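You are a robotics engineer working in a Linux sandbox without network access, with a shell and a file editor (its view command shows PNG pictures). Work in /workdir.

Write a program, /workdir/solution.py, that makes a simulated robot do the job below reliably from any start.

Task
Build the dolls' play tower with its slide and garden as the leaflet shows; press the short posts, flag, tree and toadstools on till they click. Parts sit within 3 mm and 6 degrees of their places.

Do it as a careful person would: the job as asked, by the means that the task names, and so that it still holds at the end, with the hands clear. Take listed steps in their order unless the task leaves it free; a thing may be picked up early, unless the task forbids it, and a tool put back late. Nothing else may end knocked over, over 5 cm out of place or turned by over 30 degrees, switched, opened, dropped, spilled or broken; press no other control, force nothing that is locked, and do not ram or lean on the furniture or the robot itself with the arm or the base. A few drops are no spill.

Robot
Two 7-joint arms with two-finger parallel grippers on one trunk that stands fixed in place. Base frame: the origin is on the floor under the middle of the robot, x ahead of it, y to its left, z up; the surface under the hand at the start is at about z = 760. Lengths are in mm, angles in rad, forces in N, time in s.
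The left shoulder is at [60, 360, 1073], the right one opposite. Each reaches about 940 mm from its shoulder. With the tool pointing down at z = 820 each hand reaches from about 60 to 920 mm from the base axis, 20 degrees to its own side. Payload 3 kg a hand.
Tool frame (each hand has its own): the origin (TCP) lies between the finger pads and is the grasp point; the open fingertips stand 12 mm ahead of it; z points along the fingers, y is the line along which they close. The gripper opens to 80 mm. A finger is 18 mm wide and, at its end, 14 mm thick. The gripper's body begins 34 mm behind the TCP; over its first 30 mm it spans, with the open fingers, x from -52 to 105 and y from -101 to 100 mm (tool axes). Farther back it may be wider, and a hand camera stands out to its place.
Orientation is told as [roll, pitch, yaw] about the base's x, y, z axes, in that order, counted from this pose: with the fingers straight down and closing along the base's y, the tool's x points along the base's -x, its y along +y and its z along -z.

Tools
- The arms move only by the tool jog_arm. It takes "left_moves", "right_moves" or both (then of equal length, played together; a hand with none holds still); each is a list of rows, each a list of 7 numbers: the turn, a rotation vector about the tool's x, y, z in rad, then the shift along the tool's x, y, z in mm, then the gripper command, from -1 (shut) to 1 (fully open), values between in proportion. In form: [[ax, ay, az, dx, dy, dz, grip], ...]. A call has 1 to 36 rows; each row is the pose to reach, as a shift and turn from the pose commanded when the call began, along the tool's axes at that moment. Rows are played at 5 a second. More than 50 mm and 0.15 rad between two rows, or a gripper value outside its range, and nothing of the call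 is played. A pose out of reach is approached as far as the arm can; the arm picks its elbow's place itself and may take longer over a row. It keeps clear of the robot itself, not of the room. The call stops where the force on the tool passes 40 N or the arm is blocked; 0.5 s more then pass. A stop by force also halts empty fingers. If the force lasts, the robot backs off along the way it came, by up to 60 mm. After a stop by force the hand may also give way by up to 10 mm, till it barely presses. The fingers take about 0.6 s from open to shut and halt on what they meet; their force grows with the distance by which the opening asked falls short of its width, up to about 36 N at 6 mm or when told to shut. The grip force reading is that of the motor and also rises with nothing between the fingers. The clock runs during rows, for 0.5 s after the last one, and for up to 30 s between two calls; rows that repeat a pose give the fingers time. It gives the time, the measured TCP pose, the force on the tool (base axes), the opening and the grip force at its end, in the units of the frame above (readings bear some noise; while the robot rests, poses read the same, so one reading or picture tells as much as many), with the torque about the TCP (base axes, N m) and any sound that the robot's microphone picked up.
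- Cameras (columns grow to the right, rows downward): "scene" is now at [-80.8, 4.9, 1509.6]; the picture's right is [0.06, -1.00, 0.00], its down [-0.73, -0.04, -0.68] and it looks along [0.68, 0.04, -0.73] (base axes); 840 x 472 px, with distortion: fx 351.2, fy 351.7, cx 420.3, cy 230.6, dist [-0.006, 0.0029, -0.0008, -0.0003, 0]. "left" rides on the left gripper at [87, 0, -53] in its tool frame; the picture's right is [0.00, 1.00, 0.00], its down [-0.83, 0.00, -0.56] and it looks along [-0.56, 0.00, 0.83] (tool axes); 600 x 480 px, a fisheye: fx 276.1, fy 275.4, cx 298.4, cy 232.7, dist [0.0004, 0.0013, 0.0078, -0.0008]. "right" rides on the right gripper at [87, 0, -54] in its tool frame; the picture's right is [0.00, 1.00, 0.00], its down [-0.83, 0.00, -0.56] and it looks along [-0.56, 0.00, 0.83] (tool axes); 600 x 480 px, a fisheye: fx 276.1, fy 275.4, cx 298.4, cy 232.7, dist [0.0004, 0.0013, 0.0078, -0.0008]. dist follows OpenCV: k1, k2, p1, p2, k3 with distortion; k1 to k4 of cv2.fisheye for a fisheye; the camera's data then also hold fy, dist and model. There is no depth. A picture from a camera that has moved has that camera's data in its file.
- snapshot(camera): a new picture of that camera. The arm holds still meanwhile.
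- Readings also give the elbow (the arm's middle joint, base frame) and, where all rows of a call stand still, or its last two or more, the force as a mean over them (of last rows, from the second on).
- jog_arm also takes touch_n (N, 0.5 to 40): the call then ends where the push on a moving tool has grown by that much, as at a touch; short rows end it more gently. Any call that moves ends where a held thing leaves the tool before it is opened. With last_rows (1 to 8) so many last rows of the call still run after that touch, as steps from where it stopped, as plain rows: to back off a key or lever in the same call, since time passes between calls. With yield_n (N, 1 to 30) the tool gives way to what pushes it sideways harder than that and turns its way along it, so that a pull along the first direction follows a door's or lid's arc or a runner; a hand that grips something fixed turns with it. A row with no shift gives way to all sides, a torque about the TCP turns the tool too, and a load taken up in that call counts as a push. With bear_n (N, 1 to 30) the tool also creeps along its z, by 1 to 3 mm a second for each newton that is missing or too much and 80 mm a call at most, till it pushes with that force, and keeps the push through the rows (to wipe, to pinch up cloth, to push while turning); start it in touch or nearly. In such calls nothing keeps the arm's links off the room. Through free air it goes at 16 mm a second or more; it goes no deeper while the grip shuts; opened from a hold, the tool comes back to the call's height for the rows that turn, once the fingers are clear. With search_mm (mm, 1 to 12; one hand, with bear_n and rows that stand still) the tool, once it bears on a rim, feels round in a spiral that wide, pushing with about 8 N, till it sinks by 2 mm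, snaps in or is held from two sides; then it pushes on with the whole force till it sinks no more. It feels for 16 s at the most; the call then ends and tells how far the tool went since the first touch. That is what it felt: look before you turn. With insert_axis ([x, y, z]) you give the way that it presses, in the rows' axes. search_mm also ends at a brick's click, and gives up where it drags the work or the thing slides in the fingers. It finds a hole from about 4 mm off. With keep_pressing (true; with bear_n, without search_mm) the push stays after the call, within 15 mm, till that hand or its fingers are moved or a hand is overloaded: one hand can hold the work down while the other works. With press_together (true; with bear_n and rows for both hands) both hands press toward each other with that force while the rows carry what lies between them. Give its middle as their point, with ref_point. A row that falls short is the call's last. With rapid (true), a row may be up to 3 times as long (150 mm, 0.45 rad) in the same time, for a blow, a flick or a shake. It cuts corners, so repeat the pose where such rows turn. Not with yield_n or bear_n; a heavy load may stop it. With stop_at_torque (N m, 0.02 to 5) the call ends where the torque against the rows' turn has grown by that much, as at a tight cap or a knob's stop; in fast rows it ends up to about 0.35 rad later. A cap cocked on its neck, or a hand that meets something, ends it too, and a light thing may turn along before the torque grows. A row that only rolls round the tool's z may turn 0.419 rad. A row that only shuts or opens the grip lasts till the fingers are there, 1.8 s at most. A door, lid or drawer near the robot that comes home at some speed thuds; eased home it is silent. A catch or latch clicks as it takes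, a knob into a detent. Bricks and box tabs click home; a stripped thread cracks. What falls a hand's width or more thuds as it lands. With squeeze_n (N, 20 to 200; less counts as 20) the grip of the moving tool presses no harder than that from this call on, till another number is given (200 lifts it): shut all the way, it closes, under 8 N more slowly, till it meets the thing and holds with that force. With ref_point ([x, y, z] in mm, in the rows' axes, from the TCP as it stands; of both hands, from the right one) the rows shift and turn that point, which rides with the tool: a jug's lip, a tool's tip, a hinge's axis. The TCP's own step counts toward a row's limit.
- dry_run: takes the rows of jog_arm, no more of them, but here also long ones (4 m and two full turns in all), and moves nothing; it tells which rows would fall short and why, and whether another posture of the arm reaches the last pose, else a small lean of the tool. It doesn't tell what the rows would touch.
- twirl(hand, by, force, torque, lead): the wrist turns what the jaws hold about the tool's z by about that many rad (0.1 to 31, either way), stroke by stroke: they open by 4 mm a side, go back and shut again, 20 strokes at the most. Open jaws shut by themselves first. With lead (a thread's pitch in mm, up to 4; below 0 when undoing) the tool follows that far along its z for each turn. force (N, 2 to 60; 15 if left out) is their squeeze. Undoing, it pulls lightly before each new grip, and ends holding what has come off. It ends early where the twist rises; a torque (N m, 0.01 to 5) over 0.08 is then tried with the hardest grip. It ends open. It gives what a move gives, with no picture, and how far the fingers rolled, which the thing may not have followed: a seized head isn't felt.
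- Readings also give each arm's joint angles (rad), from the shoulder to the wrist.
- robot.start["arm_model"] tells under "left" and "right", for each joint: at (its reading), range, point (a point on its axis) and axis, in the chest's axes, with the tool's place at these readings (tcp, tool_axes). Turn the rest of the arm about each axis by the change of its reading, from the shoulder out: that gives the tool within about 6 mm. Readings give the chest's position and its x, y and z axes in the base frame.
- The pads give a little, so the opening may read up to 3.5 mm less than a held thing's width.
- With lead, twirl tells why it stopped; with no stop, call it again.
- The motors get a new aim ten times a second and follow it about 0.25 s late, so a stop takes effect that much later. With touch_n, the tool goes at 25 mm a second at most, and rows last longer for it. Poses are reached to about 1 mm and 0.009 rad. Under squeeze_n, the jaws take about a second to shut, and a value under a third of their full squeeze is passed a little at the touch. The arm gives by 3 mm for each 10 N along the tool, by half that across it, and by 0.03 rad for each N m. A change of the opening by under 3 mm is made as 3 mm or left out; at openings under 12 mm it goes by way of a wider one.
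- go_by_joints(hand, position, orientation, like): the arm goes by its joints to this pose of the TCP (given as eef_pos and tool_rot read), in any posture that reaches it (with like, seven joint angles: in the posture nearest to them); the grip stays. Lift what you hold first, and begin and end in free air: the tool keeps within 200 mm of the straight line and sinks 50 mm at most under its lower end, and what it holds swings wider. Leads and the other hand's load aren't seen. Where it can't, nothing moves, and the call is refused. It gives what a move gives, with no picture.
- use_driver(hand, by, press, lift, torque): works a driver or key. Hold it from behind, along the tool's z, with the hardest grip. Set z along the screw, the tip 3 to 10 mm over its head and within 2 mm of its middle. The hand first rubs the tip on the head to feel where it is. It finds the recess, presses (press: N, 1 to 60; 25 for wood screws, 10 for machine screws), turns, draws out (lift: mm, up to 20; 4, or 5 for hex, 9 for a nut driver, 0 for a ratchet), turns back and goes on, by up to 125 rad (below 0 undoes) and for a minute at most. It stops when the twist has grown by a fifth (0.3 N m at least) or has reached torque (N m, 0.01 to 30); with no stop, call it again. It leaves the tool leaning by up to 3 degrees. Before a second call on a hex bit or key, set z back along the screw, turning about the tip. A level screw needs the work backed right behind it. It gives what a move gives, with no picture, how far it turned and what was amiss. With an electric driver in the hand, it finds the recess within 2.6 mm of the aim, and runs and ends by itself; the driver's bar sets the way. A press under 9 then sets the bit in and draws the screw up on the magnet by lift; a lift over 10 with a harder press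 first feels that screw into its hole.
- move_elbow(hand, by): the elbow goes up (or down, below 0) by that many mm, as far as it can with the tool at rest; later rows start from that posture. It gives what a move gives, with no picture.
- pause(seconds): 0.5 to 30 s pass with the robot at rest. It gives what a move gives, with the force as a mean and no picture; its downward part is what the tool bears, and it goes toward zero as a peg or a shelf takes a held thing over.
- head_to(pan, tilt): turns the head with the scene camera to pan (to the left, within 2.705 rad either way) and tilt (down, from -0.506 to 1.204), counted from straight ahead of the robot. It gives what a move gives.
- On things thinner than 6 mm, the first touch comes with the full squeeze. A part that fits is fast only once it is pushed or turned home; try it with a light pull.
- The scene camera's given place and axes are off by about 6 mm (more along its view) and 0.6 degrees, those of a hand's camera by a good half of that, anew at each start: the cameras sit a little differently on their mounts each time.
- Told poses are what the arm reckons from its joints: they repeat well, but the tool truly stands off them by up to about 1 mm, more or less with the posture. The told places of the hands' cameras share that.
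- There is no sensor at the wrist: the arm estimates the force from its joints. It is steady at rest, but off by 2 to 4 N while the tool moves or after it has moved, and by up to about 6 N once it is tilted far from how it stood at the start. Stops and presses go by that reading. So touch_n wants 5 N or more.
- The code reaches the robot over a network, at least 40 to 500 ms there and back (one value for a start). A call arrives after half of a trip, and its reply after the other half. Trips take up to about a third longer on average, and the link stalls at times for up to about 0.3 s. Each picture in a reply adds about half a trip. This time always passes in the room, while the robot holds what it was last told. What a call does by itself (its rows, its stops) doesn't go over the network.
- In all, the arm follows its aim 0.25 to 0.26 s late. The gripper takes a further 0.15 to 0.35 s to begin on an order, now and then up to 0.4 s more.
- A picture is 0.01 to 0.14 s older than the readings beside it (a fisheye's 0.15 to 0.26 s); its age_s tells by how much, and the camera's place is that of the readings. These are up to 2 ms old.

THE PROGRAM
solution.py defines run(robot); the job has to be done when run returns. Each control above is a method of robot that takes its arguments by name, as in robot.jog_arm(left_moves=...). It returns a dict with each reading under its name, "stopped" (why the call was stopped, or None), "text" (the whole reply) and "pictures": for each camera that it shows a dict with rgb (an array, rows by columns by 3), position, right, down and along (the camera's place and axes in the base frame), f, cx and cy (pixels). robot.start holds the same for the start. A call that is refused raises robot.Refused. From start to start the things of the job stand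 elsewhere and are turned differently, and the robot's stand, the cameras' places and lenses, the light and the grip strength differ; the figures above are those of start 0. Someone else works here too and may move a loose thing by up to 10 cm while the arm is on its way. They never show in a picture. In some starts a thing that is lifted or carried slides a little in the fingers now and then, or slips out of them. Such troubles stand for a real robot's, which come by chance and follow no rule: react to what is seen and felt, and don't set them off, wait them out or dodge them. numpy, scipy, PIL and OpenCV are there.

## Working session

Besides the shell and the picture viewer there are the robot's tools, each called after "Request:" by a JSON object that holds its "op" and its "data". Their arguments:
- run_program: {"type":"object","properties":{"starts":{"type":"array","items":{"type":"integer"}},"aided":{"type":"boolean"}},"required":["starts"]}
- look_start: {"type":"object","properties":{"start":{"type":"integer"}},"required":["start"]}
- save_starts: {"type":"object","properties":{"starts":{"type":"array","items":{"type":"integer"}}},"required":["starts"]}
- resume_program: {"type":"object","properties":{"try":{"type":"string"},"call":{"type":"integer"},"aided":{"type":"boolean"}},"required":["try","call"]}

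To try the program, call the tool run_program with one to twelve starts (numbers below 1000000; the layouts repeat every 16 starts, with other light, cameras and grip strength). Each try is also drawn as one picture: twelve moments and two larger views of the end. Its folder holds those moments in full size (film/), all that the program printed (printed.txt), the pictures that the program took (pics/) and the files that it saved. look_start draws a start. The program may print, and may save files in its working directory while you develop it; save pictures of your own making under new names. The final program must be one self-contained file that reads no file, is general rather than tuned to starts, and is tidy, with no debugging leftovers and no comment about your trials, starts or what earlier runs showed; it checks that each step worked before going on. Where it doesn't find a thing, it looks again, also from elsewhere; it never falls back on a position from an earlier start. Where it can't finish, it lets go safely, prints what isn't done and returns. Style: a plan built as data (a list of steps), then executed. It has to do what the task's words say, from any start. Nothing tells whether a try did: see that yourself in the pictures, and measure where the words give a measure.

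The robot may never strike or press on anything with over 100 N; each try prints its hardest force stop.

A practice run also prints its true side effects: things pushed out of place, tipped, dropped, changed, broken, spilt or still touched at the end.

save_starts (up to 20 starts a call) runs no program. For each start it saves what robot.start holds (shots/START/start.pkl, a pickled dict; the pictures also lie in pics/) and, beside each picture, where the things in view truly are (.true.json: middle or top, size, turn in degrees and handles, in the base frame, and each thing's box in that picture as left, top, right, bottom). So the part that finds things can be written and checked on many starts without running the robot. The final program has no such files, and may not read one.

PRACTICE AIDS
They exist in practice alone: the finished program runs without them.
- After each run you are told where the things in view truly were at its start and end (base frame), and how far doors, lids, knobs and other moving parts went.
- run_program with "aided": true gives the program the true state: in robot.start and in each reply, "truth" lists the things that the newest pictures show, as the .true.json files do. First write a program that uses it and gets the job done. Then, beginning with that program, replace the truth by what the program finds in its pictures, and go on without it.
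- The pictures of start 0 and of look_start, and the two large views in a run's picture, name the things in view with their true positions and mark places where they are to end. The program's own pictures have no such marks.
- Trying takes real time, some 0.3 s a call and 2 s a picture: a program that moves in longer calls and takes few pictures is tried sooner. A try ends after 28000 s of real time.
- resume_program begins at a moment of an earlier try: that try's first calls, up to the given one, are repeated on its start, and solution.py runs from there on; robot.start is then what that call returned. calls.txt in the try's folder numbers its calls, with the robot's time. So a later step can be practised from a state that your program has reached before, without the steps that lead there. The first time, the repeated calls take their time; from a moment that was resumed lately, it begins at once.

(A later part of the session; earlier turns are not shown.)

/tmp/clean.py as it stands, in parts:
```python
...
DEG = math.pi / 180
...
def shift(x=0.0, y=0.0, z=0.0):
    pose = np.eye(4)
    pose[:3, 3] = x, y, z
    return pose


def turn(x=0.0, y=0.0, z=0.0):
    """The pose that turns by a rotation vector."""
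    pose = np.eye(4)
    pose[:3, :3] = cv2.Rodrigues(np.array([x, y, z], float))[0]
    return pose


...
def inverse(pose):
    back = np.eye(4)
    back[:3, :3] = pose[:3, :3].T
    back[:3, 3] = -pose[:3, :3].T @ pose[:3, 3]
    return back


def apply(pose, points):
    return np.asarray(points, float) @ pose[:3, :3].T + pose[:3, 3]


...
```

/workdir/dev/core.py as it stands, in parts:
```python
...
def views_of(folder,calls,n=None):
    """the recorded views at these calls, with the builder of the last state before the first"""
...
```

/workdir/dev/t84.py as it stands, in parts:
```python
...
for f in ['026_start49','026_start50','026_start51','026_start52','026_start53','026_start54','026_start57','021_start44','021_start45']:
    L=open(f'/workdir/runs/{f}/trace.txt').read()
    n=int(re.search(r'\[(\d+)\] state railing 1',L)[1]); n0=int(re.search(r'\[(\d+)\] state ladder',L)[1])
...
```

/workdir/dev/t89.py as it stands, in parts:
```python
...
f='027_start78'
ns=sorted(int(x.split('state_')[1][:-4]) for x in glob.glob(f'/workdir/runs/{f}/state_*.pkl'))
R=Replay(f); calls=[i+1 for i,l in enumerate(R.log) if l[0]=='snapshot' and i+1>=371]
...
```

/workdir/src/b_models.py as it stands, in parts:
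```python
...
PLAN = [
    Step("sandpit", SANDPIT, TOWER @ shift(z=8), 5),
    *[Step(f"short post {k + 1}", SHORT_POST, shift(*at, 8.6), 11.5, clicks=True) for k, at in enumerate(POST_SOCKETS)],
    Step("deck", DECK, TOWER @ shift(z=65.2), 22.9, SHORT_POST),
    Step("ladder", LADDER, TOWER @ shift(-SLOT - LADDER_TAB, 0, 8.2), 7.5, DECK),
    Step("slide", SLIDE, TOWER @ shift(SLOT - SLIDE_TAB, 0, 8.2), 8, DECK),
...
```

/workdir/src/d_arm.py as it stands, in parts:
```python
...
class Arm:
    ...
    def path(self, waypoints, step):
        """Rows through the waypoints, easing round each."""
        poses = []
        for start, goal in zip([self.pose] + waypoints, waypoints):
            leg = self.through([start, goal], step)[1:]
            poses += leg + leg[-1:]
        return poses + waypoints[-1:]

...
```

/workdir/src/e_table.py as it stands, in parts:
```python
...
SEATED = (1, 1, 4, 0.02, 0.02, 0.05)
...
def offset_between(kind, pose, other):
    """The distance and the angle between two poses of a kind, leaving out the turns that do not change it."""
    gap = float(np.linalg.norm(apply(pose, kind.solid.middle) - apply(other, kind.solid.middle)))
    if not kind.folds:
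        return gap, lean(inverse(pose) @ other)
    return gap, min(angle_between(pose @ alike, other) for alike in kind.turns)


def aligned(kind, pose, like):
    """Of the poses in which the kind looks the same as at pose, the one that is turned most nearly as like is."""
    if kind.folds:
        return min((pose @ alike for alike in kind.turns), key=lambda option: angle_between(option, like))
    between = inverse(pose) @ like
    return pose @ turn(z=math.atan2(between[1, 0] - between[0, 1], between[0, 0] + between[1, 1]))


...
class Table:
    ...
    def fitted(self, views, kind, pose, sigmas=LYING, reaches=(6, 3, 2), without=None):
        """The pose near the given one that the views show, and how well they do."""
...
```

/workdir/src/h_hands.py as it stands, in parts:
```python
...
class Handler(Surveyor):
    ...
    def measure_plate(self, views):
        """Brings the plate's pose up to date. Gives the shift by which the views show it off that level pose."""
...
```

```bash
cd /workdir; grep -n "railing 2" runs/027_start78/trace.txt | head; awk '/== railing railing 2/{f=1} f{print} /== tall post tall post 1/{exit}' runs/027_start78/trace.txt | cut -c1-220; cat dev/core.py; cat dev/t90.py; cat dev/rec.py
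```

```text
221:[346] state railing 2
222:[346] == railing railing 2 left 27 24 (-21, 0, 33) 5.3
243:[373] placed railing 2 [-0.45  0.19 -1.83] [ 0.01 -0.62 -1.12] 0.68 0.92 255 plate [668.65  30.86 760.  ]
247:[381] placed railing 2 [-0.38  0.57  1.32] [-0.15  0.09 -0.97] 0.6 0.83 456 plate [668.44  30.98 760.  ]
468:[634] placed railing 2 [-0.35  0.13  2.49] [-0.08  0.24 -0.73] 0.52 0.81 41 plate [666.2  30.2 760. ]
[346] == railing railing 2 left 27 24 (-21, 0, 33) 5.3
[350] part [ 0.41 -0.13 -0.01  0.    0.    0.01] 0.97 1.0 569
[355] hold [0.4 0.  0.7] [-0.  -0.2 -0.3] 0.92 1.00 101 
[355] plate [0.66 0.04 0.09] [-0.04 -0.01 -0.  ] 0.93 696
[355] host [ 0.69 -0.37 -0.16] [ 0.07 -0.02 -0.29] 0.86 240
[355] off [ 1.04 -0.4  58.06] 0.2
[357] hold [0.5 0.  0.9] [ 0.  -0.2  0. ] 0.87 1.00 102 
[357] plate [ 0.06 -0.09  0.23] [-0.06 -0.01 -0.04] 0.87 1302
[357] host [ 1.05 -0.29 -0.01] [ 0.03  0.04 -0.18] 0.74 410
[357] off [ 0.73 -0.04 22.21] 0.7
[359] hold [ 0.   0.1 -0.1] [ 0.2  0.1 -0. ] 0.94 0.95 99 
[359] plate [-0.01 -0.09  0.32] [-0.06 -0.04  0.01] 0.84 1297
[359] host [ 0.99 -0.28 -0.16] [-0.02 -0.05 -0.02] 0.78 419
[359] off [-0.25  0.92 10.44] 0.6
[362] lined [ 0.43 -0.68 12.82] 0.4
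[363] sunk [ 0.53 -0.58  5.62] [-2.1  0.5  2.1]
[365] sunk [ 0.51 -0.41  5.44] [-1.2  0.6  0.7]
[366] search 2 [-0.94  0.61  0.48] stopped in row 2 (left hand): it sank and bears again, or is held from two sides; the commanded pose is now the measured one
[367] sunk [-0.84  0.81  0.48] [-0.4 -0.5  2.7]
[371] released 1.00 1.00 185 0.50 0.86 96
[373] plate [-0.26 -0.18  0.06] [ 0.03 -0.02 -0.29] 0.8 1276
[373] placed railing 2 [-0.45  0.19 -1.83] [ 0.01 -0.62 -1.12] 0.68 0.92 255 plate [668.65  30.86 760.  ]
[381] plate [-0.2   0.12 -0.19] [0.01 0.02 0.34] 0.9 2759
[381] placed slide [-0.45  0.03  0.06] [-0.52 -0.07  0.19] 0.75 0.91 456 plate [668.44  30.98 760.  ]
[381] placed ladder [-0.34 -1.22 -0.44] [ 0.06 -0.03 -0.27] 0.82 0.99 627 plate [668.44  30.98 760.  ]
[381] placed railing 2 [-0.38  0.57  1.32] [-0.15  0.09 -0.97] 0.6 0.83 456 plate [668.44  30.98 760.  ]
[381] placed railing 1 [-0.91 -0.66  0.28] [-0.    0.39  0.04] 0.75 0.87 510 plate [668.44  30.98 760.  ]
[381] state tall post 1
[381] == tall post tall post 1 left 0 0 (0, 0, 62) 0.0
import glob,pickle,sys,os,json,time
for _f in sorted(glob.glob('/workdir/src/[a-y]_*.py')):
    exec(compile(open(_f).read(),_f,'exec'))
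class FakeRobot:
    class Refused(Exception): pass
    def __init__(s,start): s.start=start
def save(name,rgb):
    if rgb.dtype!=np.uint8: rgb=(np.clip(rgb,0,1)*255).astype(np.uint8)
    cv2.imwrite('/workdir/pics/'+name+'.png',np.ascontiguousarray(rgb[...,::-1]))
def overlay(view,items,k=4,pad=14,size=None,flip=True,whole=False):
    """items: (shape, pose in camera frame)"""
    px=np.vstack([view.pixels(apply(T,s.outline(inverse(T)[:3,3],2000)[0])) for s,T in items]+[np.zeros((0,2))])
    px=px[(np.abs(px)<2000).all(1)]
    if whole or not len(px): lo=np.zeros(2);hi=view.size
    else: lo=np.maximum(px.min(0)-pad,0).astype(int); hi=np.minimum(px.max(0)+pad,view.size).astype(int)
    if size:
        k=min(size[0]/(hi-lo)[0],size[1]/(hi-lo)[1]); c=(lo+hi)/2; W,H=size
    else:
        c=(lo+hi)/2; W,H=((hi-lo)*k).astype(int)
    M=np.array([[k,0,W/2-k*c[0]],[0,k,H/2-k*c[1]]])
    if flip: M=np.array([[-k,0,W/2+k*c[0]],[0,-k,H/2+k*c[1]]])
    im=(np.clip(cv2.warpAffine(view.rgb,M,(int(W),int(H)),flags=cv2.INTER_CUBIC),0,1)*255).astype(np.uint8)
    for u in px@M[:,:2].T+M[:,2]:
        cv2.circle(im,(int(round(u[0]*16)),int(round(u[1]*16))),14 if k>1.6 else 6,(255,255,0),-1,cv2.LINE_AA,4)
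    return im
def ortho(view,cam,o,ex,ey,w,h,res=5,step=10,grid=True):
    u=(np.arange(int(w*res))+.5)/res-w/2; v=h/2-(np.arange(int(h*res))+.5)/res
    P=np.asarray(o,float)+u[None,:,None]*np.asarray(ex,float)+v[:,None,None]*np.asarray(ey,float)
    im=(np.clip(cv2.remap(view.rgb,view.pixels(apply(inverse(cam),P)).astype(np.float32),None,cv2.INTER_CUBIC),0,1)*255).astype(np.uint8)
    if grid:
      for k in range(-60,61):
        x=int(round((k*step+w/2)*res-.5)); y=int(round((h/2-k*step)*res-.5))
        if 0<=x<im.shape[1]:
            im[::4,x]=(255,255,255) if k else (0,0,255); cv2.putText(im,str(k*step),(x+2,12),0,.4,(0,0,0),1)
        if 0<=y<im.shape[0]:
            im[y,::4]=(255,255,255) if k else (0,0,255); cv2.putText(im,str(k*step),(2,y-2),0,.4,(0,0,0),1)
    return im
def tile(ims,cols):
    H=max(i.shape[0] for i in ims); W=max(i.shape[1] for i in ims)
    ims=[np.pad(i,((0,H-i.shape[0]),(0,W-i.shape[1]),(0,0))) for i in ims]
    ims+= [np.zeros_like(ims[0])]*(-len(ims)%cols)
    return np.vstack([np.hstack(ims[i:i+cols]) for i in range(0,len(ims),cols)])
def truth(s):
    T={}
    for c in ['scene','left','right']:
        for t in json.load(open(f'/workdir/shots/{s}/pics/000_{c}.true.json'))['things']:
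            T[(t['name'],tuple(t['centre']))]=t
    o={}
    for t in T.values(): o.setdefault(t['name'],[]).append(t)
    return o
np.set_printoptions(precision=2,suppress=True,linewidth=160)
class Replay:
    class Refused(Exception): pass
    class End(BaseException): pass
    def __init__(s,folder,stop=None):
        f=glob.glob(f'/workdir/runs/{folder}/rec.pkl')[0]
        s.start,s.log=pickle.load(open(f,'rb')); s.n=0; s.stop=stop
    def __getattr__(s,name):
        def call(**kw):
            if s.n>=len(s.log) or s.n==s.stop: raise s.End()
            nm,k,rep=s.log[s.n]; s.n+=1
            if nm!=name: print('replay diverged at',s.n,nm,name); raise s.End()
            if isinstance(rep,tuple): raise s.Refused(rep[1])
            rep=dict(rep)
            if rep.get('pictures'): rep['pictures']={c:{**p,'rgb':cv2.imdecode(p['rgb'],1)} for c,p in rep['pictures'].items()}
            return rep
        return call
class _U(pickle.Unpickler):
    def persistent_load(s,p):
        K={k.name:k for k in [k for k,_ in KIT]+[TRAY,PLATE]}
        return {'kind':lambda n:K[n],'step':lambda n:[x for x in PLAN if x.name==n][0],'robot':lambda n:None,'cls':lambda n:globals()[n]}[p[0]](p[1])
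@cache
def _wb(folder): return {a:white_balance(p) for a,p in Replay(folder).start['pictures'].items()}
def state(folder,n,robot=None):
    b=Builder.__new__(Builder); b.__dict__.update(_U(open(glob.glob(f'/workdir/runs/{folder}/state_{n}.pkl')[0],'rb')).load())
    for a in b.arms:
        a.robot=robot
        if not hasattr(a,'white_balance'): a.white_balance=_wb(folder)[a.name]
    return b
def trace(*a): print(*a)
def tilt_of(g): return round(math.degrees(math.atan2(g.tool[2,0],-g.tool[2,2])))
def replay(folder,n,stop,show=None):
    """runs the builder on recorded replies from state n up to call stop; gives builder and the views with snapshots of hold/table"""
    R=Replay(folder); base=0
    if R.start.get('clock',1)>0.5: base=min(int(f.split('state_')[1][:-4]) for f in glob.glob(f'/workdir/runs/{folder}/state_*.pkl'))
    R.n=n-base; R.stop=stop-base; b=state(folder,n,R); seen={}; _l=Arm.look; _p=Arm.play; last=[None]
    def note():
        if last[0]:
            k,v=last[0]; seen[k]=(v,[(t.kind,t.pose.copy()) for t in b.table.things]); last[0]=None
    def look(self):
        note(); v=_l(self); last[0]=(R.n+base,v); return v
    def play(self,*a,**k):
        note(); return _p(self,*a,**k)
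    Arm.look=look; Arm.play=play
    try:
        for st in b.open_steps(): b.carry_out(st)
    except R.End: pass
    except Trouble as e: print('Trouble',e)
    finally: note(); Arm.look=_l; Arm.play=_p
    return b,seen
def shown(seen,k,names,size=(420,420),also=(),pad=25):
    v,things=seen[k]; cam=inverse(v.pose)
    c=[(np.linalg.norm(p[:3,3]-v.tool[:3,3]),kd,p) for kd,p in things if kd.name in names]
    _,kd,p=min(c,key=lambda x:x[0])
    return overlay(v,[(kd.looks[0][0],cam@p)]+[(sh,cam@things[-1][1]) for sh in also],size=size,pad=pad)
def views_of(folder,calls,n=None):
    """the recorded views at these calls, with the builder of the last state before the first"""
    ns=sorted(int(f.split('state_')[1][:-4]) for f in glob.glob(f'/workdir/runs/{folder}/state_*.pkl'))
    b=state(folder,n or max([k for k in ns if k<=calls[0]] or ns[:1])); R=Replay(folder); base=ns[0] if R.start.get('clock',1)>0.5 else 0; out=[]
    for c in calls:
        while R.log[c-1-base][0]!='snapshot': c+=1
        nm,k,rep=R.log[c-1-base]; arm=[a for a in b.arms if a.name==k['camera']][0]; p=rep['pictures'][arm.name]
        w=next((r[arm.name+'_width'] for _,_,r in R.log[c-1-base::-1] if arm.name+'_width' in r),80.)
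        v=View({**p,'rgb':cv2.imdecode(p['rgb'],1)},arm); v.tool=v.told@inverse(arm.camera); v.hand=hand_in_view(w); out.append(v)
    return b,out
def both(v,kind,pose,size=(330,330),pad=30):
    import copy
    it=[(kind.looks[0][0],inverse(v.pose)@pose)]; w=copy.copy(v); w.rgb=np.repeat(v.likely(kind.colour)[...,None],3,2)*.7
    return [overlay(v,it,size=size,pad=pad),overlay(w,it,size=size,pad=pad)]
class _P(pickle.Pickler):
    def persistent_id(s,o):
        if isinstance(o,Kind): return ('kind',o.name)
        if isinstance(o,Step): return ('step',o.name)
        if isinstance(o,Replay): return ('robot',0)
        if isinstance(o,type) and globals().get(o.__name__) is o and o.__module__==Kind.__module__: return ('cls',o.__name__)
def save_state(b,path):
    for a in b.arms: a.reply={k:v for k,v in a.reply.items() if k!='pictures'}
    with open(path,'wb') as f: _P(f).dump(b.__dict__)
from core import *
f='027_start78'
st=[s for s in PLAN if s.name=='railing 2'][0]
calls=[359,371,373,375,377,379,381,427]
b,vs=views_of(f,calls,381); T=b.table; ims=[]
for c,v in zip(calls,vs):
    im=both(v,RAILING,T.seat(st),size=(380,380),pad=25)[0]; cv2.putText(im,str(c),(4,16),0,.6,(255,0,0),2); ims.append(im)
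save('v',tile(ims,4))
R=Replay(f)
for c in range(362,372):
    nm,k,rep=R.log[c-1]; print(c,nm,{a:b for a,b in k.items() if 'moves' not in a},rep.get('left_eef_pos'),rep.get('left_ft_force'),rep.get('left_width'),rep.get('left_tool_rot'))
# dev only: records replies for replay, saves the state at each step for resuming
import pickle as _pk, traceback as _tb, time as _tm, os as _os, json as _js
np.set_printoptions(precision=2,suppress=True,linewidth=200)
_R=[None]
_LOG=open('trace.txt','w')
def trace(*a): print(f'[{_R[0].base+len(_R[0].log)}]' if _R[0] else '',*a,file=_LOG,flush=True)
class _Rec:
    def __init__(s,r): s._r=r; s.start=r.start; s.Refused=r.Refused; s.log=[]; s.base=0
    def __getattr__(s,name):
        f=getattr(s._r,name)
        def call(**kw):
            try: rep=f(**kw)
            except s.Refused as e:
                s.log.append((name,kw,('refused',str(e)))); trace('REFUSED',name,e); raise
            d=dict(rep)
            if d.get('pictures'): d['pictures']={c:{**p,'rgb':cv2.imencode('.jpg',np.asarray(p['rgb']),[1,98,cv2.IMWRITE_JPEG_SAMPLING_FACTOR,cv2.IMWRITE_JPEG_SAMPLING_FACTOR_444])[1]} for c,p in d['pictures'].items()}
            s.log.append((name,kw,d)); return rep
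        return call
_KINDS={k.name:k for k in [k for k,_ in KIT]+[TRAY,PLATE]}
class _P(_pk.Pickler):
    def persistent_id(s,o):
        if isinstance(o,Kind): return ('kind',o.name)
        if isinstance(o,Step) and any(o is x for x in PLAN): return ('step',o.name)
        if isinstance(o,_Rec): return ('robot',0)
        if isinstance(o,type) and globals().get(o.__name__) is o and o.__module__==Kind.__module__: return ('cls',o.__name__)
class _U(_pk.Unpickler):
    def persistent_load(s,p):
        return {'kind':lambda n:_KINDS[n],'step':lambda n:[x for x in PLAN if x.name==n][0],'robot':lambda n:_R[0],'cls':lambda n:globals()[n]}[p[0]](p[1])
_run=run; _carry=Builder.carry_out
_CFG=_js.load(open('/workdir/dev/cfg.json'))
class _Stop(BaseException): pass
def _saving(self,step,*a):
    n=_R[0].base+len(_R[0].log)
    if step.name==_CFG.get('until'): raise _Stop()
    with open(f'state_{n}.pkl','wb') as f: _P(f).dump(self.__dict__)
    trace('state',step.name); return _carry(self,step,*a)
Builder.carry_out=_saving
def run(robot):
    r=_R[0]=_Rec(robot); t=_tm.time()
    try:
        if robot.start.get('clock',1)>0.5 and _CFG.get('state'):
            r.base=int(_CFG['state'].split('state_')[1].split('.')[0])
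            def init(self,robot):
                self.__dict__.update(_U(open(_CFG['state'],'rb')).load())
                for a in self.arms:
                    a.robot=robot
                    if a.name+'_eef_pos' in robot.start: a._read(robot.start)
            Builder.__init__=init; Builder.prepare=lambda self:None
            def skipping(self,step,*a):
                if not any(p.step is step for p in self.table.parts): return _saving(self,step,*a)
            Builder.carry_out=skipping
        _run(r)
    except _Stop: pass
    except Exception as e: trace(_tb.format_exc()); print(repr(e))
    finally:
        _pk.dump((robot.start,r.log),open('rec.pkl','wb')); print('calls',len(r.log),'real s',round(_tm.time()-t),'cpu s',round(_tm.process_time()))
```

```bash
cd /workdir/dev; python t90.py
```

```text
362 jog_arm {} [731.6, 92.4, 874.7] [-0.8, -1.4, 3.1] 5.9 [-0.002, -0.428, -1.532]
363 jog_arm {'touch_n': 6} [731.7, 92.5, 867.5] [-2.1, 0.5, 2.1] 5.9 [-0.002, -0.428, -1.532]
364 jog_arm {'touch_n': np.float64(9.9)} [731.4, 93.0, 867.4] [-1.8, -0.1, 1.0] 5.9 [0.002, -0.43, -1.534]
365 jog_arm {'touch_n': 6} [731.6, 92.7, 867.3] [-1.2, 0.6, 0.7] 5.9 [0.0, -0.429, -1.532]
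366 jog_arm {'bear_n': 10, 'search_mm': 2, 'insert_axis': [0.41596162839564627, -2.7755575615628914e-17, 0.9093821659249989]} [730.2, 96.0, 860.8] [-0.3, -0.5, 3.2] 5.9 [0.005, -0.494, -1.546]
367 jog_arm {'touch_n': 6} [730.3, 96.2, 860.8] [-0.4, -0.5, 2.7] 5.9 [0.005, -0.494, -1.546]
368 jog_arm {'touch_n': np.float64(6.3)} [730.3, 96.2, 860.7] [-2.0, 0.2, 2.6] 5.9 [0.005, -0.494, -1.546]
369 jog_arm {} [730.3, 96.0, 860.6] [-2.1, 0.0, 2.3] 17.0 [0.005, -0.494, -1.546]
370 jog_arm {'touch_n': 9.0} [729.2, 117.2, 900.5] [-1.9, 0.8, 1.4] 17.0 [0.005, -0.494, -1.546]
371 snapshot {'camera': 'left'} None None None None
```

View /workdir/pics/v.png

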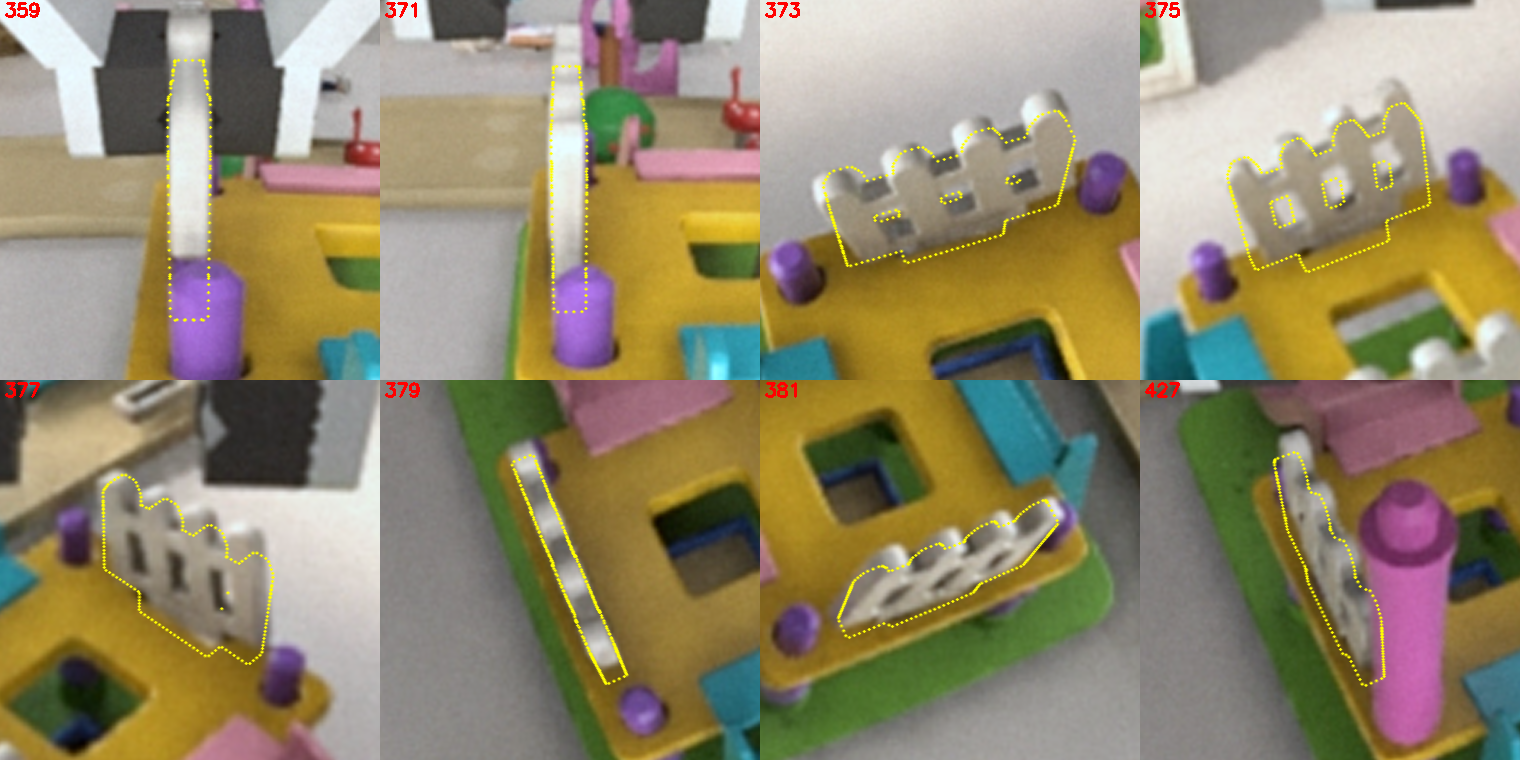

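```bash
cd /workdir; ls runs | tr '\n' ' '; echo; ls runs/*/rec.pkl | wc -l; df -h /workdir | tail -1; for f in runs/02[3-7]_*; do [ -f $f/trace.txt ] && awk -v f=$f '/== railing railing|=> railing/{p=1; printf "%s %s %s %s %s %s:", f,$5,$6,$9,$10,$11} p&&/sunk/{gsub(/[\[\]]/," "); printf " %s",$5} p&&/search/{printf " S"} p&&/released/{p=0; print ""}' $f/trace.txt; done
```

```text
002_start1 003_start0 004_start6 005_start6 006_start6 007_start6 008_start0 008_start5 009_start0 010_start0 011_start0 012_start0 013_start0 014_start0 014_start7 015_start0 015_start4 015_start7 015_start9 016_start1 016_start2 016_start3 016_start5 017_start1 017_start18 017_start19 017_start22 017_start24 017_start25 018_start26 018_start27 018_start28 018_start29 018_start30 018_start31 019_start35 019_start42 020_start20 020_start26 020_start27 020_start28 020_start30 020_start31 021_start39 021_start40 021_start43 021_start44 021_start45 021_start46 021_start47 021_start48 022_start43 023_start43 024_start43 025_start62 025_start63 026_start49 026_start50 026_start51 026_start52 026_start53 026_start54 026_start57 026_start58 027_start52 027_start55 027_start56 027_start58 027_start59 027_start60 027_start61 027_start64 027_start68 027_start74 027_start78 027_start79 
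63
/dev/vda        252G  8.7G   73G  11% /
runs/026_start49 1 left (0, 0, 33): 6.88 0.18
runs/026_start49 2 left (0, 0, 33): 0.01
runs/026_start50 1 left (0, 0, 33): 8.34 8.04 1.73
runs/026_start50 2 left (0, 0, 33): 7.66 0.56
runs/026_start51 1 left (0, 0, 33): -0.52
runs/026_start51 2 left (0, 0, 33): 7.77 7.48 0.17
runs/026_start52 1 left (0, 0, 33): -0.19
runs/026_start52 2 left (-21, 0, 33): -0.7
runs/026_start53 1 left (0, 0, 33): 0.14
runs/026_start53 2 left (0, 0, 33): -0.42
runs/026_start54 1 left (0, 0, 33): 6.97 0.47
runs/026_start54 2 left (21, 0, 33): 6.25 -0.55
runs/026_start57 1 left (0, 0, 33): 0.41
runs/026_start57 2 left (0, 0, 33): 6.06 -0.04
runs/027_start52 1 left (0, 0, 33):runs/027_start52 0.0    : 7.9 1.7
runs/027_start52 2 left (-21, 0, 33): -0.46
runs/027_start55 1 left (0, 0, 33): -0.35
runs/027_start55 2 left (0, 0, 33): 6.08 -0.22
runs/027_start58 1 left (0, 0, 33): 8.01 7.71 7.5 1.2
runs/027_start58 2 left (0, 0, 33): 7.34 0.44
runs/027_start60 1 left (0, 0, 33): -0.07
runs/027_start60 2 left (-21, 0, 33): 2.48
runs/027_start64 1 left (0, 0, 33): -0.67
runs/027_start64 2 left (0, 0, 33): 5.7 -0.2
runs/027_start68 1 left (0, 0, 33): 0.
runs/027_start68 2 left (-21, 0, 33): 7.31 0.81
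runs/027_start78 1 left (21, 0, 33):runs/027_start78 1 left (0, 0, 33): 8.89 2.19
runs/027_start78 2 left (-21, 0, 33): 5.62 5.44 S 0.48
```

```bash
cd /workdir/dev; cat > t91.py <<'EOF'
from core import *
import re
trace=lambda *a:None
import core; core.trace=trace
LOOSE=(2,2,4,0.08,0.08,0.05)
names=sys.argv[1].split(',')
folders=[os.path.basename(f) for p in sys.argv[2:] for f in sorted(glob.glob('/workdir/runs/'+p))]
for f in folders:
    if not os.path.exists(f'/workdir/runs/{f}/rec.pkl'): continue
    L=open(f'/workdir/runs/{f}/trace.txt').read().split('\n'); rel=None
    for i,l in enumerate(L):
        m=re.match(r'\[(\d+)\] released',l)
        if m: rel=int(m[1]); continue
        m=re.match(r'\[(\d+)\] placed ([a-z ]+?(?: \d)?) \[',l)
        if m and rel and any(m[2].startswith(n) for n in names):
            c=int(m[1]); st=[s for s in PLAN if s.name==m[2]][0]; r0=rel; rel=None
            ns=sorted(int(x.split('state_')[1][:-4]) for x in glob.glob(f'/workdir/runs/{f}/state_*.pkl'))
            nxt=[k for k in ns if k>=c]
            if not nxt: continue
            try: b,vs=views_of(f,[r0,c],nxt[0])
            except Exception as e: print(f,'err',repr(e)[:60]); continue
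            T=b.table; part=[p for p in T.parts if p.step is st]
            if not part: continue
            part=part[0]
            try: off=b.measure_plate(vs)
            except Trouble: continue
            seat=off@aligned(part.kind,T.seat(st),part.pose)
            _,r=T.fitted(vs,part.kind,seat,SEATED,(14,8,4,2),part)
            out=f'{f} {st.name} | z{r.values[2]:.1f} sh{r.share:.2f} fi{r.filled:.2f} m{r.matched:.0f} sc{r.score:.0f}'
            for s0 in (shift(z=0),shift(z=6),shift(z=4)@turn(y=.17),shift(z=4)@turn(y=-.17)):
                p,q=T.fitted(vs,part.kind,seat@s0,LOOSE,(6,4,2),part)
                d=apply(inverse(seat)@p,part.kind.solid.middle)-part.kind.solid.middle
                out+=f' | z{d[2]:4.1f} a{offset_between(part.kind,seat,p)[1]/DEG:4.1f} {q.score/r.score:.2f}'
            print(out,flush=True)
EOF
timeout 570 python t91.py railing '027_*' '026_*' '021_*'
```

```text
027_start52 railing 1 | z-0.1 sh0.76 fi0.84 m510 sc322 | z-0.1 a 0.7 0.99 | z 0.0 a 0.6 1.05 | z 4.6 a 6.5 0.46 | z 2.3 a 6.0 0.42
027_start52 railing 2 | z0.3 sh0.59 fi0.69 m300 sc123 | z-0.4 a 2.8 1.16 | z 7.6 a 4.6 0.84 | z 2.1 a10.7 0.96 | z 3.6 a11.9 1.19
027_start55 railing 1 | z1.6 sh0.86 fi0.93 m628 sc501 | z 1.7 a 0.4 1.01 | z 1.7 a 0.4 0.98 | z 4.3 a 7.6 0.34 | z 6.4 a13.1 0.33
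027_start55 railing 2 | z-0.0 sh0.87 fi0.94 m587 sc479 | z-0.1 a 1.0 0.96 | z 0.1 a 1.0 0.92 | z-0.1 a 1.6 0.84 | z 4.5 a 8.0 0.33
027_start58 railing 1 | z-0.9 sh0.85 fi0.91 m645 sc502 | z-1.0 a 0.8 1.03 | z-0.7 a 0.7 1.23 | z 2.3 a14.5 0.36 | z-1.3 a 1.2 1.17
027_start58 railing 2 | z-2.8 sh0.76 fi0.85 m441 sc285 | z-3.0 a 1.5 1.04 | z-2.9 a 1.7 1.04 | z-1.5 a 4.7 0.86 | z 4.3 a12.1 0.88
027_start60 railing 1 | z-1.8 sh0.88 fi0.94 m550 sc456 | z-1.9 a 0.3 1.00 | z-1.8 a 0.3 0.98 | z-1.8 a 0.2 1.02 | z 1.2 a11.5 0.63
027_start60 railing 2 | z-0.6 sh0.84 fi0.90 m415 sc314 | z-1.0 a 0.5 0.85 | z-0.7 a 0.4 0.85 | z-0.6 a 1.0 0.73 | z 2.4 a11.8 0.26
027_start64 railing 1 | z0.3 sh0.91 fi0.93 m549 sc462 | z 0.3 a 0.3 1.00 | z 0.5 a 0.3 0.97 | z 0.6 a 0.5 0.91 | z 0.5 a 0.7 1.02
027_start64 railing 2 | z0.6 sh0.91 fi0.94 m606 sc516 | z 0.7 a 0.4 1.00 | z 0.7 a 0.4 0.99 | z 5.3 a11.7 0.31 | z 0.7 a 0.3 1.04
027_start68 railing 1 | z-0.7 sh0.92 fi0.95 m773 sc679 | z-0.7 a 0.4 1.00 | z 7.3 a 0.4 0.45 | z 3.6 a13.8 0.48 | z-0.4 a 0.5 0.89
027_start68 railing 2 | z-9.3 sh0.79 fi0.96 m362 sc273 | z-0.8 a 1.1 0.84 | z 8.9 a 1.5 0.64 | z 3.6 a11.1 0.63 | z 5.0 a12.4 0.63
027_start78 railing 1 | z-1.2 sh0.90 fi0.94 m606 sc510 | z-1.3 a 1.5 0.77 | z-1.1 a 1.8 0.93 | z 4.1 a10.2 0.36 | z 4.3 a13.0 0.41
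027_start78 railing 2 | z-2.1 sh0.67 fi0.91 m248 sc151 | z-2.2 a 1.5 0.73 | z 1.6 a 9.7 0.95 | z 3.6 a12.5 0.91 | z 1.2 a11.1 0.87
026_start49 railing 1 | z-0.3 sh0.81 fi0.90 m472 sc345 | z-0.5 a 0.9 0.97 | z-0.3 a 1.0 0.98 | z 0.8 a 3.3 0.87 | z-0.4 a 2.5 1.02
026_start49 railing 2 | z-0.9 sh0.75 fi0.91 m387 sc264 | z-1.0 a 0.9 1.08 | z-0.8 a 1.4 1.48 | z 3.3 a 8.8 0.43 | z-0.5 a 2.7 1.00
026_start50 railing 1 | z-0.8 sh0.89 fi0.94 m567 sc472 | z-0.8 a 0.5 1.00 | z-0.6 a 0.5 1.01 | z 3.2 a13.2 0.32 | z 4.6 a11.0 0.33
026_start50 railing 2 | z-1.1 sh0.84 fi0.95 m430 sc341 | z-1.0 a 1.0 1.03 | z 9.1 a 1.3 0.43 | z 2.3 a 7.3 0.55 | z 3.2 a 9.8 0.45
026_start51 railing 1 | z0.5 sh0.89 fi0.95 m705 sc600 | z 0.4 a 0.5 1.01 | z 0.5 a 0.4 1.00 | z 0.5 a 0.6 1.00 | z 0.3 a 1.0 1.02
026_start51 railing 2 | z0.8 sh0.87 fi0.92 m653 sc520 | z 0.8 a 0.3 1.00 | z 0.8 a 0.3 0.99 | z 4.1 a10.4 0.32 | z 0.7 a 0.5 1.05
026_start52 railing 1 | z0.3 sh0.81 fi0.85 m536 sc369 | z 0.1 a 0.5 0.96 | z 1.1 a 0.6 1.02 | z 1.7 a 2.4 0.55 | z 4.7 a 8.3 0.54
026_start52 railing 2 | z-0.3 sh0.61 fi0.71 m288 sc124 | z-0.5 a 1.7 1.03 | z 6.6 a 1.9 0.79 | z 2.0 a12.2 0.87 | z 3.7 a11.6 1.07
026_start53 railing 1 | z-0.9 sh0.83 fi0.94 m508 sc397 | z-0.9 a 0.3 0.99 | z-0.8 a 0.3 0.99 | z-0.9 a 0.7 0.95 | z 3.1 a10.3 0.62
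026_start53 railing 2 | z-0.4 sh0.86 fi0.93 m588 sc473 | z-0.4 a 0.5 0.99 | z-0.4 a 0.5 0.98 | z 4.7 a10.9 0.54 | z 4.9 a11.0 0.27
026_start54 railing 1 | z-1.9 sh0.82 fi0.90 m511 sc377 | z-1.9 a 0.6 1.00 | z-1.7 a 0.7 1.05 | z 4.1 a13.3 0.56 | z-1.8 a 2.1 0.91
026_start54 railing 2 | z-3.9 sh0.72 fi0.81 m440 sc255 | z-4.0 a 0.9 0.85 | z 3.0 a 1.7 0.83 | z 1.1 a 9.7 1.07 | z 2.4 a 6.7 0.55
026_start57 railing 1 | z1.1 sh0.86 fi0.93 m598 sc478 | z 1.1 a 0.8 1.01 | z 1.2 a 0.8 1.00 | z 1.2 a 1.2 1.26 | z 6.0 a12.5 0.68
026_start57 railing 2 | z0.5 sh0.79 fi0.92 m312 sc227 | z 0.5 a 0.5 0.95 | z 0.6 a 0.4 0.90 | z 0.9 a 1.1 1.25 | z 1.5 a 2.2 0.80
021_start39 railing 1 | z-0.9 sh0.84 fi0.89 m494 sc370 | z-0.9 a 0.4 0.99 | z-0.8 a 0.4 1.00 | z-0.9 a 0.4 1.01 | z 2.9 a 9.7 0.48
021_start39 railing 2 | z0.4 sh0.89 fi0.93 m524 sc431 | z 0.5 a 0.4 0.99 | z 0.6 a 0.4 0.99 | z 4.6 a11.9 0.60 | z 5.3 a11.9 0.72
021_start40 railing 1 | z-0.7 sh0.86 fi0.91 m659 sc517 | z-0.7 a 0.5 1.00 | z-0.6 a 0.5 1.02 | z 0.9 a 4.7 0.65 | z 4.8 a11.1 0.50
021_start40 railing 2 | z-1.5 sh0.86 fi0.93 m651 sc521 | z-1.5 a 0.9 1.01 | z-1.4 a 0.9 0.96 | z 0.8 a 6.4 0.47 | z 3.7 a11.9 0.48
021_start43 railing 1 | z0.2 sh0.88 fi0.93 m578 sc473 | z 0.2 a 1.0 0.98 | z 0.2 a 0.8 1.02 | z 0.3 a 1.5 0.99 | z 0.2 a 0.6 1.02
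021_start43 railing 2 | z1.3 sh0.88 fi0.92 m558 sc452 | z 1.4 a 0.2 0.99 | z 1.5 a 0.2 1.01 | z 5.2 a12.0 0.24 | z 6.1 a12.4 0.38
021_start44 railing 1 | z0.3 sh0.89 fi0.95 m577 sc485 | z 0.3 a 0.4 1.00 | z 0.4 a 0.4 1.00 | z 0.4 a 0.6 0.99 | z 0.4 a 1.0 1.22
021_start44 railing 2 | z0.9 sh0.84 fi0.93 m468 sc363 | z 0.9 a 0.5 0.99 | z 1.0 a 0.4 0.99 | z 0.8 a 0.8 0.90 | z 3.9 a 9.1 0.26
021_start45 railing 1 | z-0.7 sh0.76 fi0.82 m426 sc265 | z-0.7 a 1.1 1.03 | z 7.5 a 0.8 0.82 | z 7.2 a 3.7 0.74 | z 4.0 a 9.1 0.56
021_start45 railing 2 | z1.4 sh0.84 fi0.95 m434 sc347 | z 1.5 a 0.4 1.00 | z 1.7 a 0.4 1.00 | z 6.7 a10.3 0.83 | z 1.6 a 0.8 1.02
021_start47 railing 1 | z0.2 sh0.89 fi0.90 m648 sc520 | z 0.3 a 0.8 1.00 | z 0.3 a 0.8 1.01 | z 3.3 a10.8 0.39 | z 3.3 a12.4 0.25
021_start47 railing 2 | z-1.5 sh0.85 fi0.92 m496 sc388 | z-1.3 a 1.4 0.99 | z-0.8 a 0.9 1.12 | z-0.7 a 1.4 0.93 | z-1.3 a 2.5 1.20
021_start48 railing 1 | z0.1 sh0.89 fi0.95 m621 sc522 | z 0.1 a 0.8 1.01 | z 0.2 a 0.9 1.01 | z 1.8 a11.4 0.50 | z 0.0 a 1.1 1.01
021_start48 railing 2 | z0.5 sh0.88 fi0.93 m638 sc520 | z 0.5 a 0.7 1.01 | z 0.6 a 0.7 1.03 | z 0.6 a 0.7 1.05 | z 3.5 a 9.9 0.30
```

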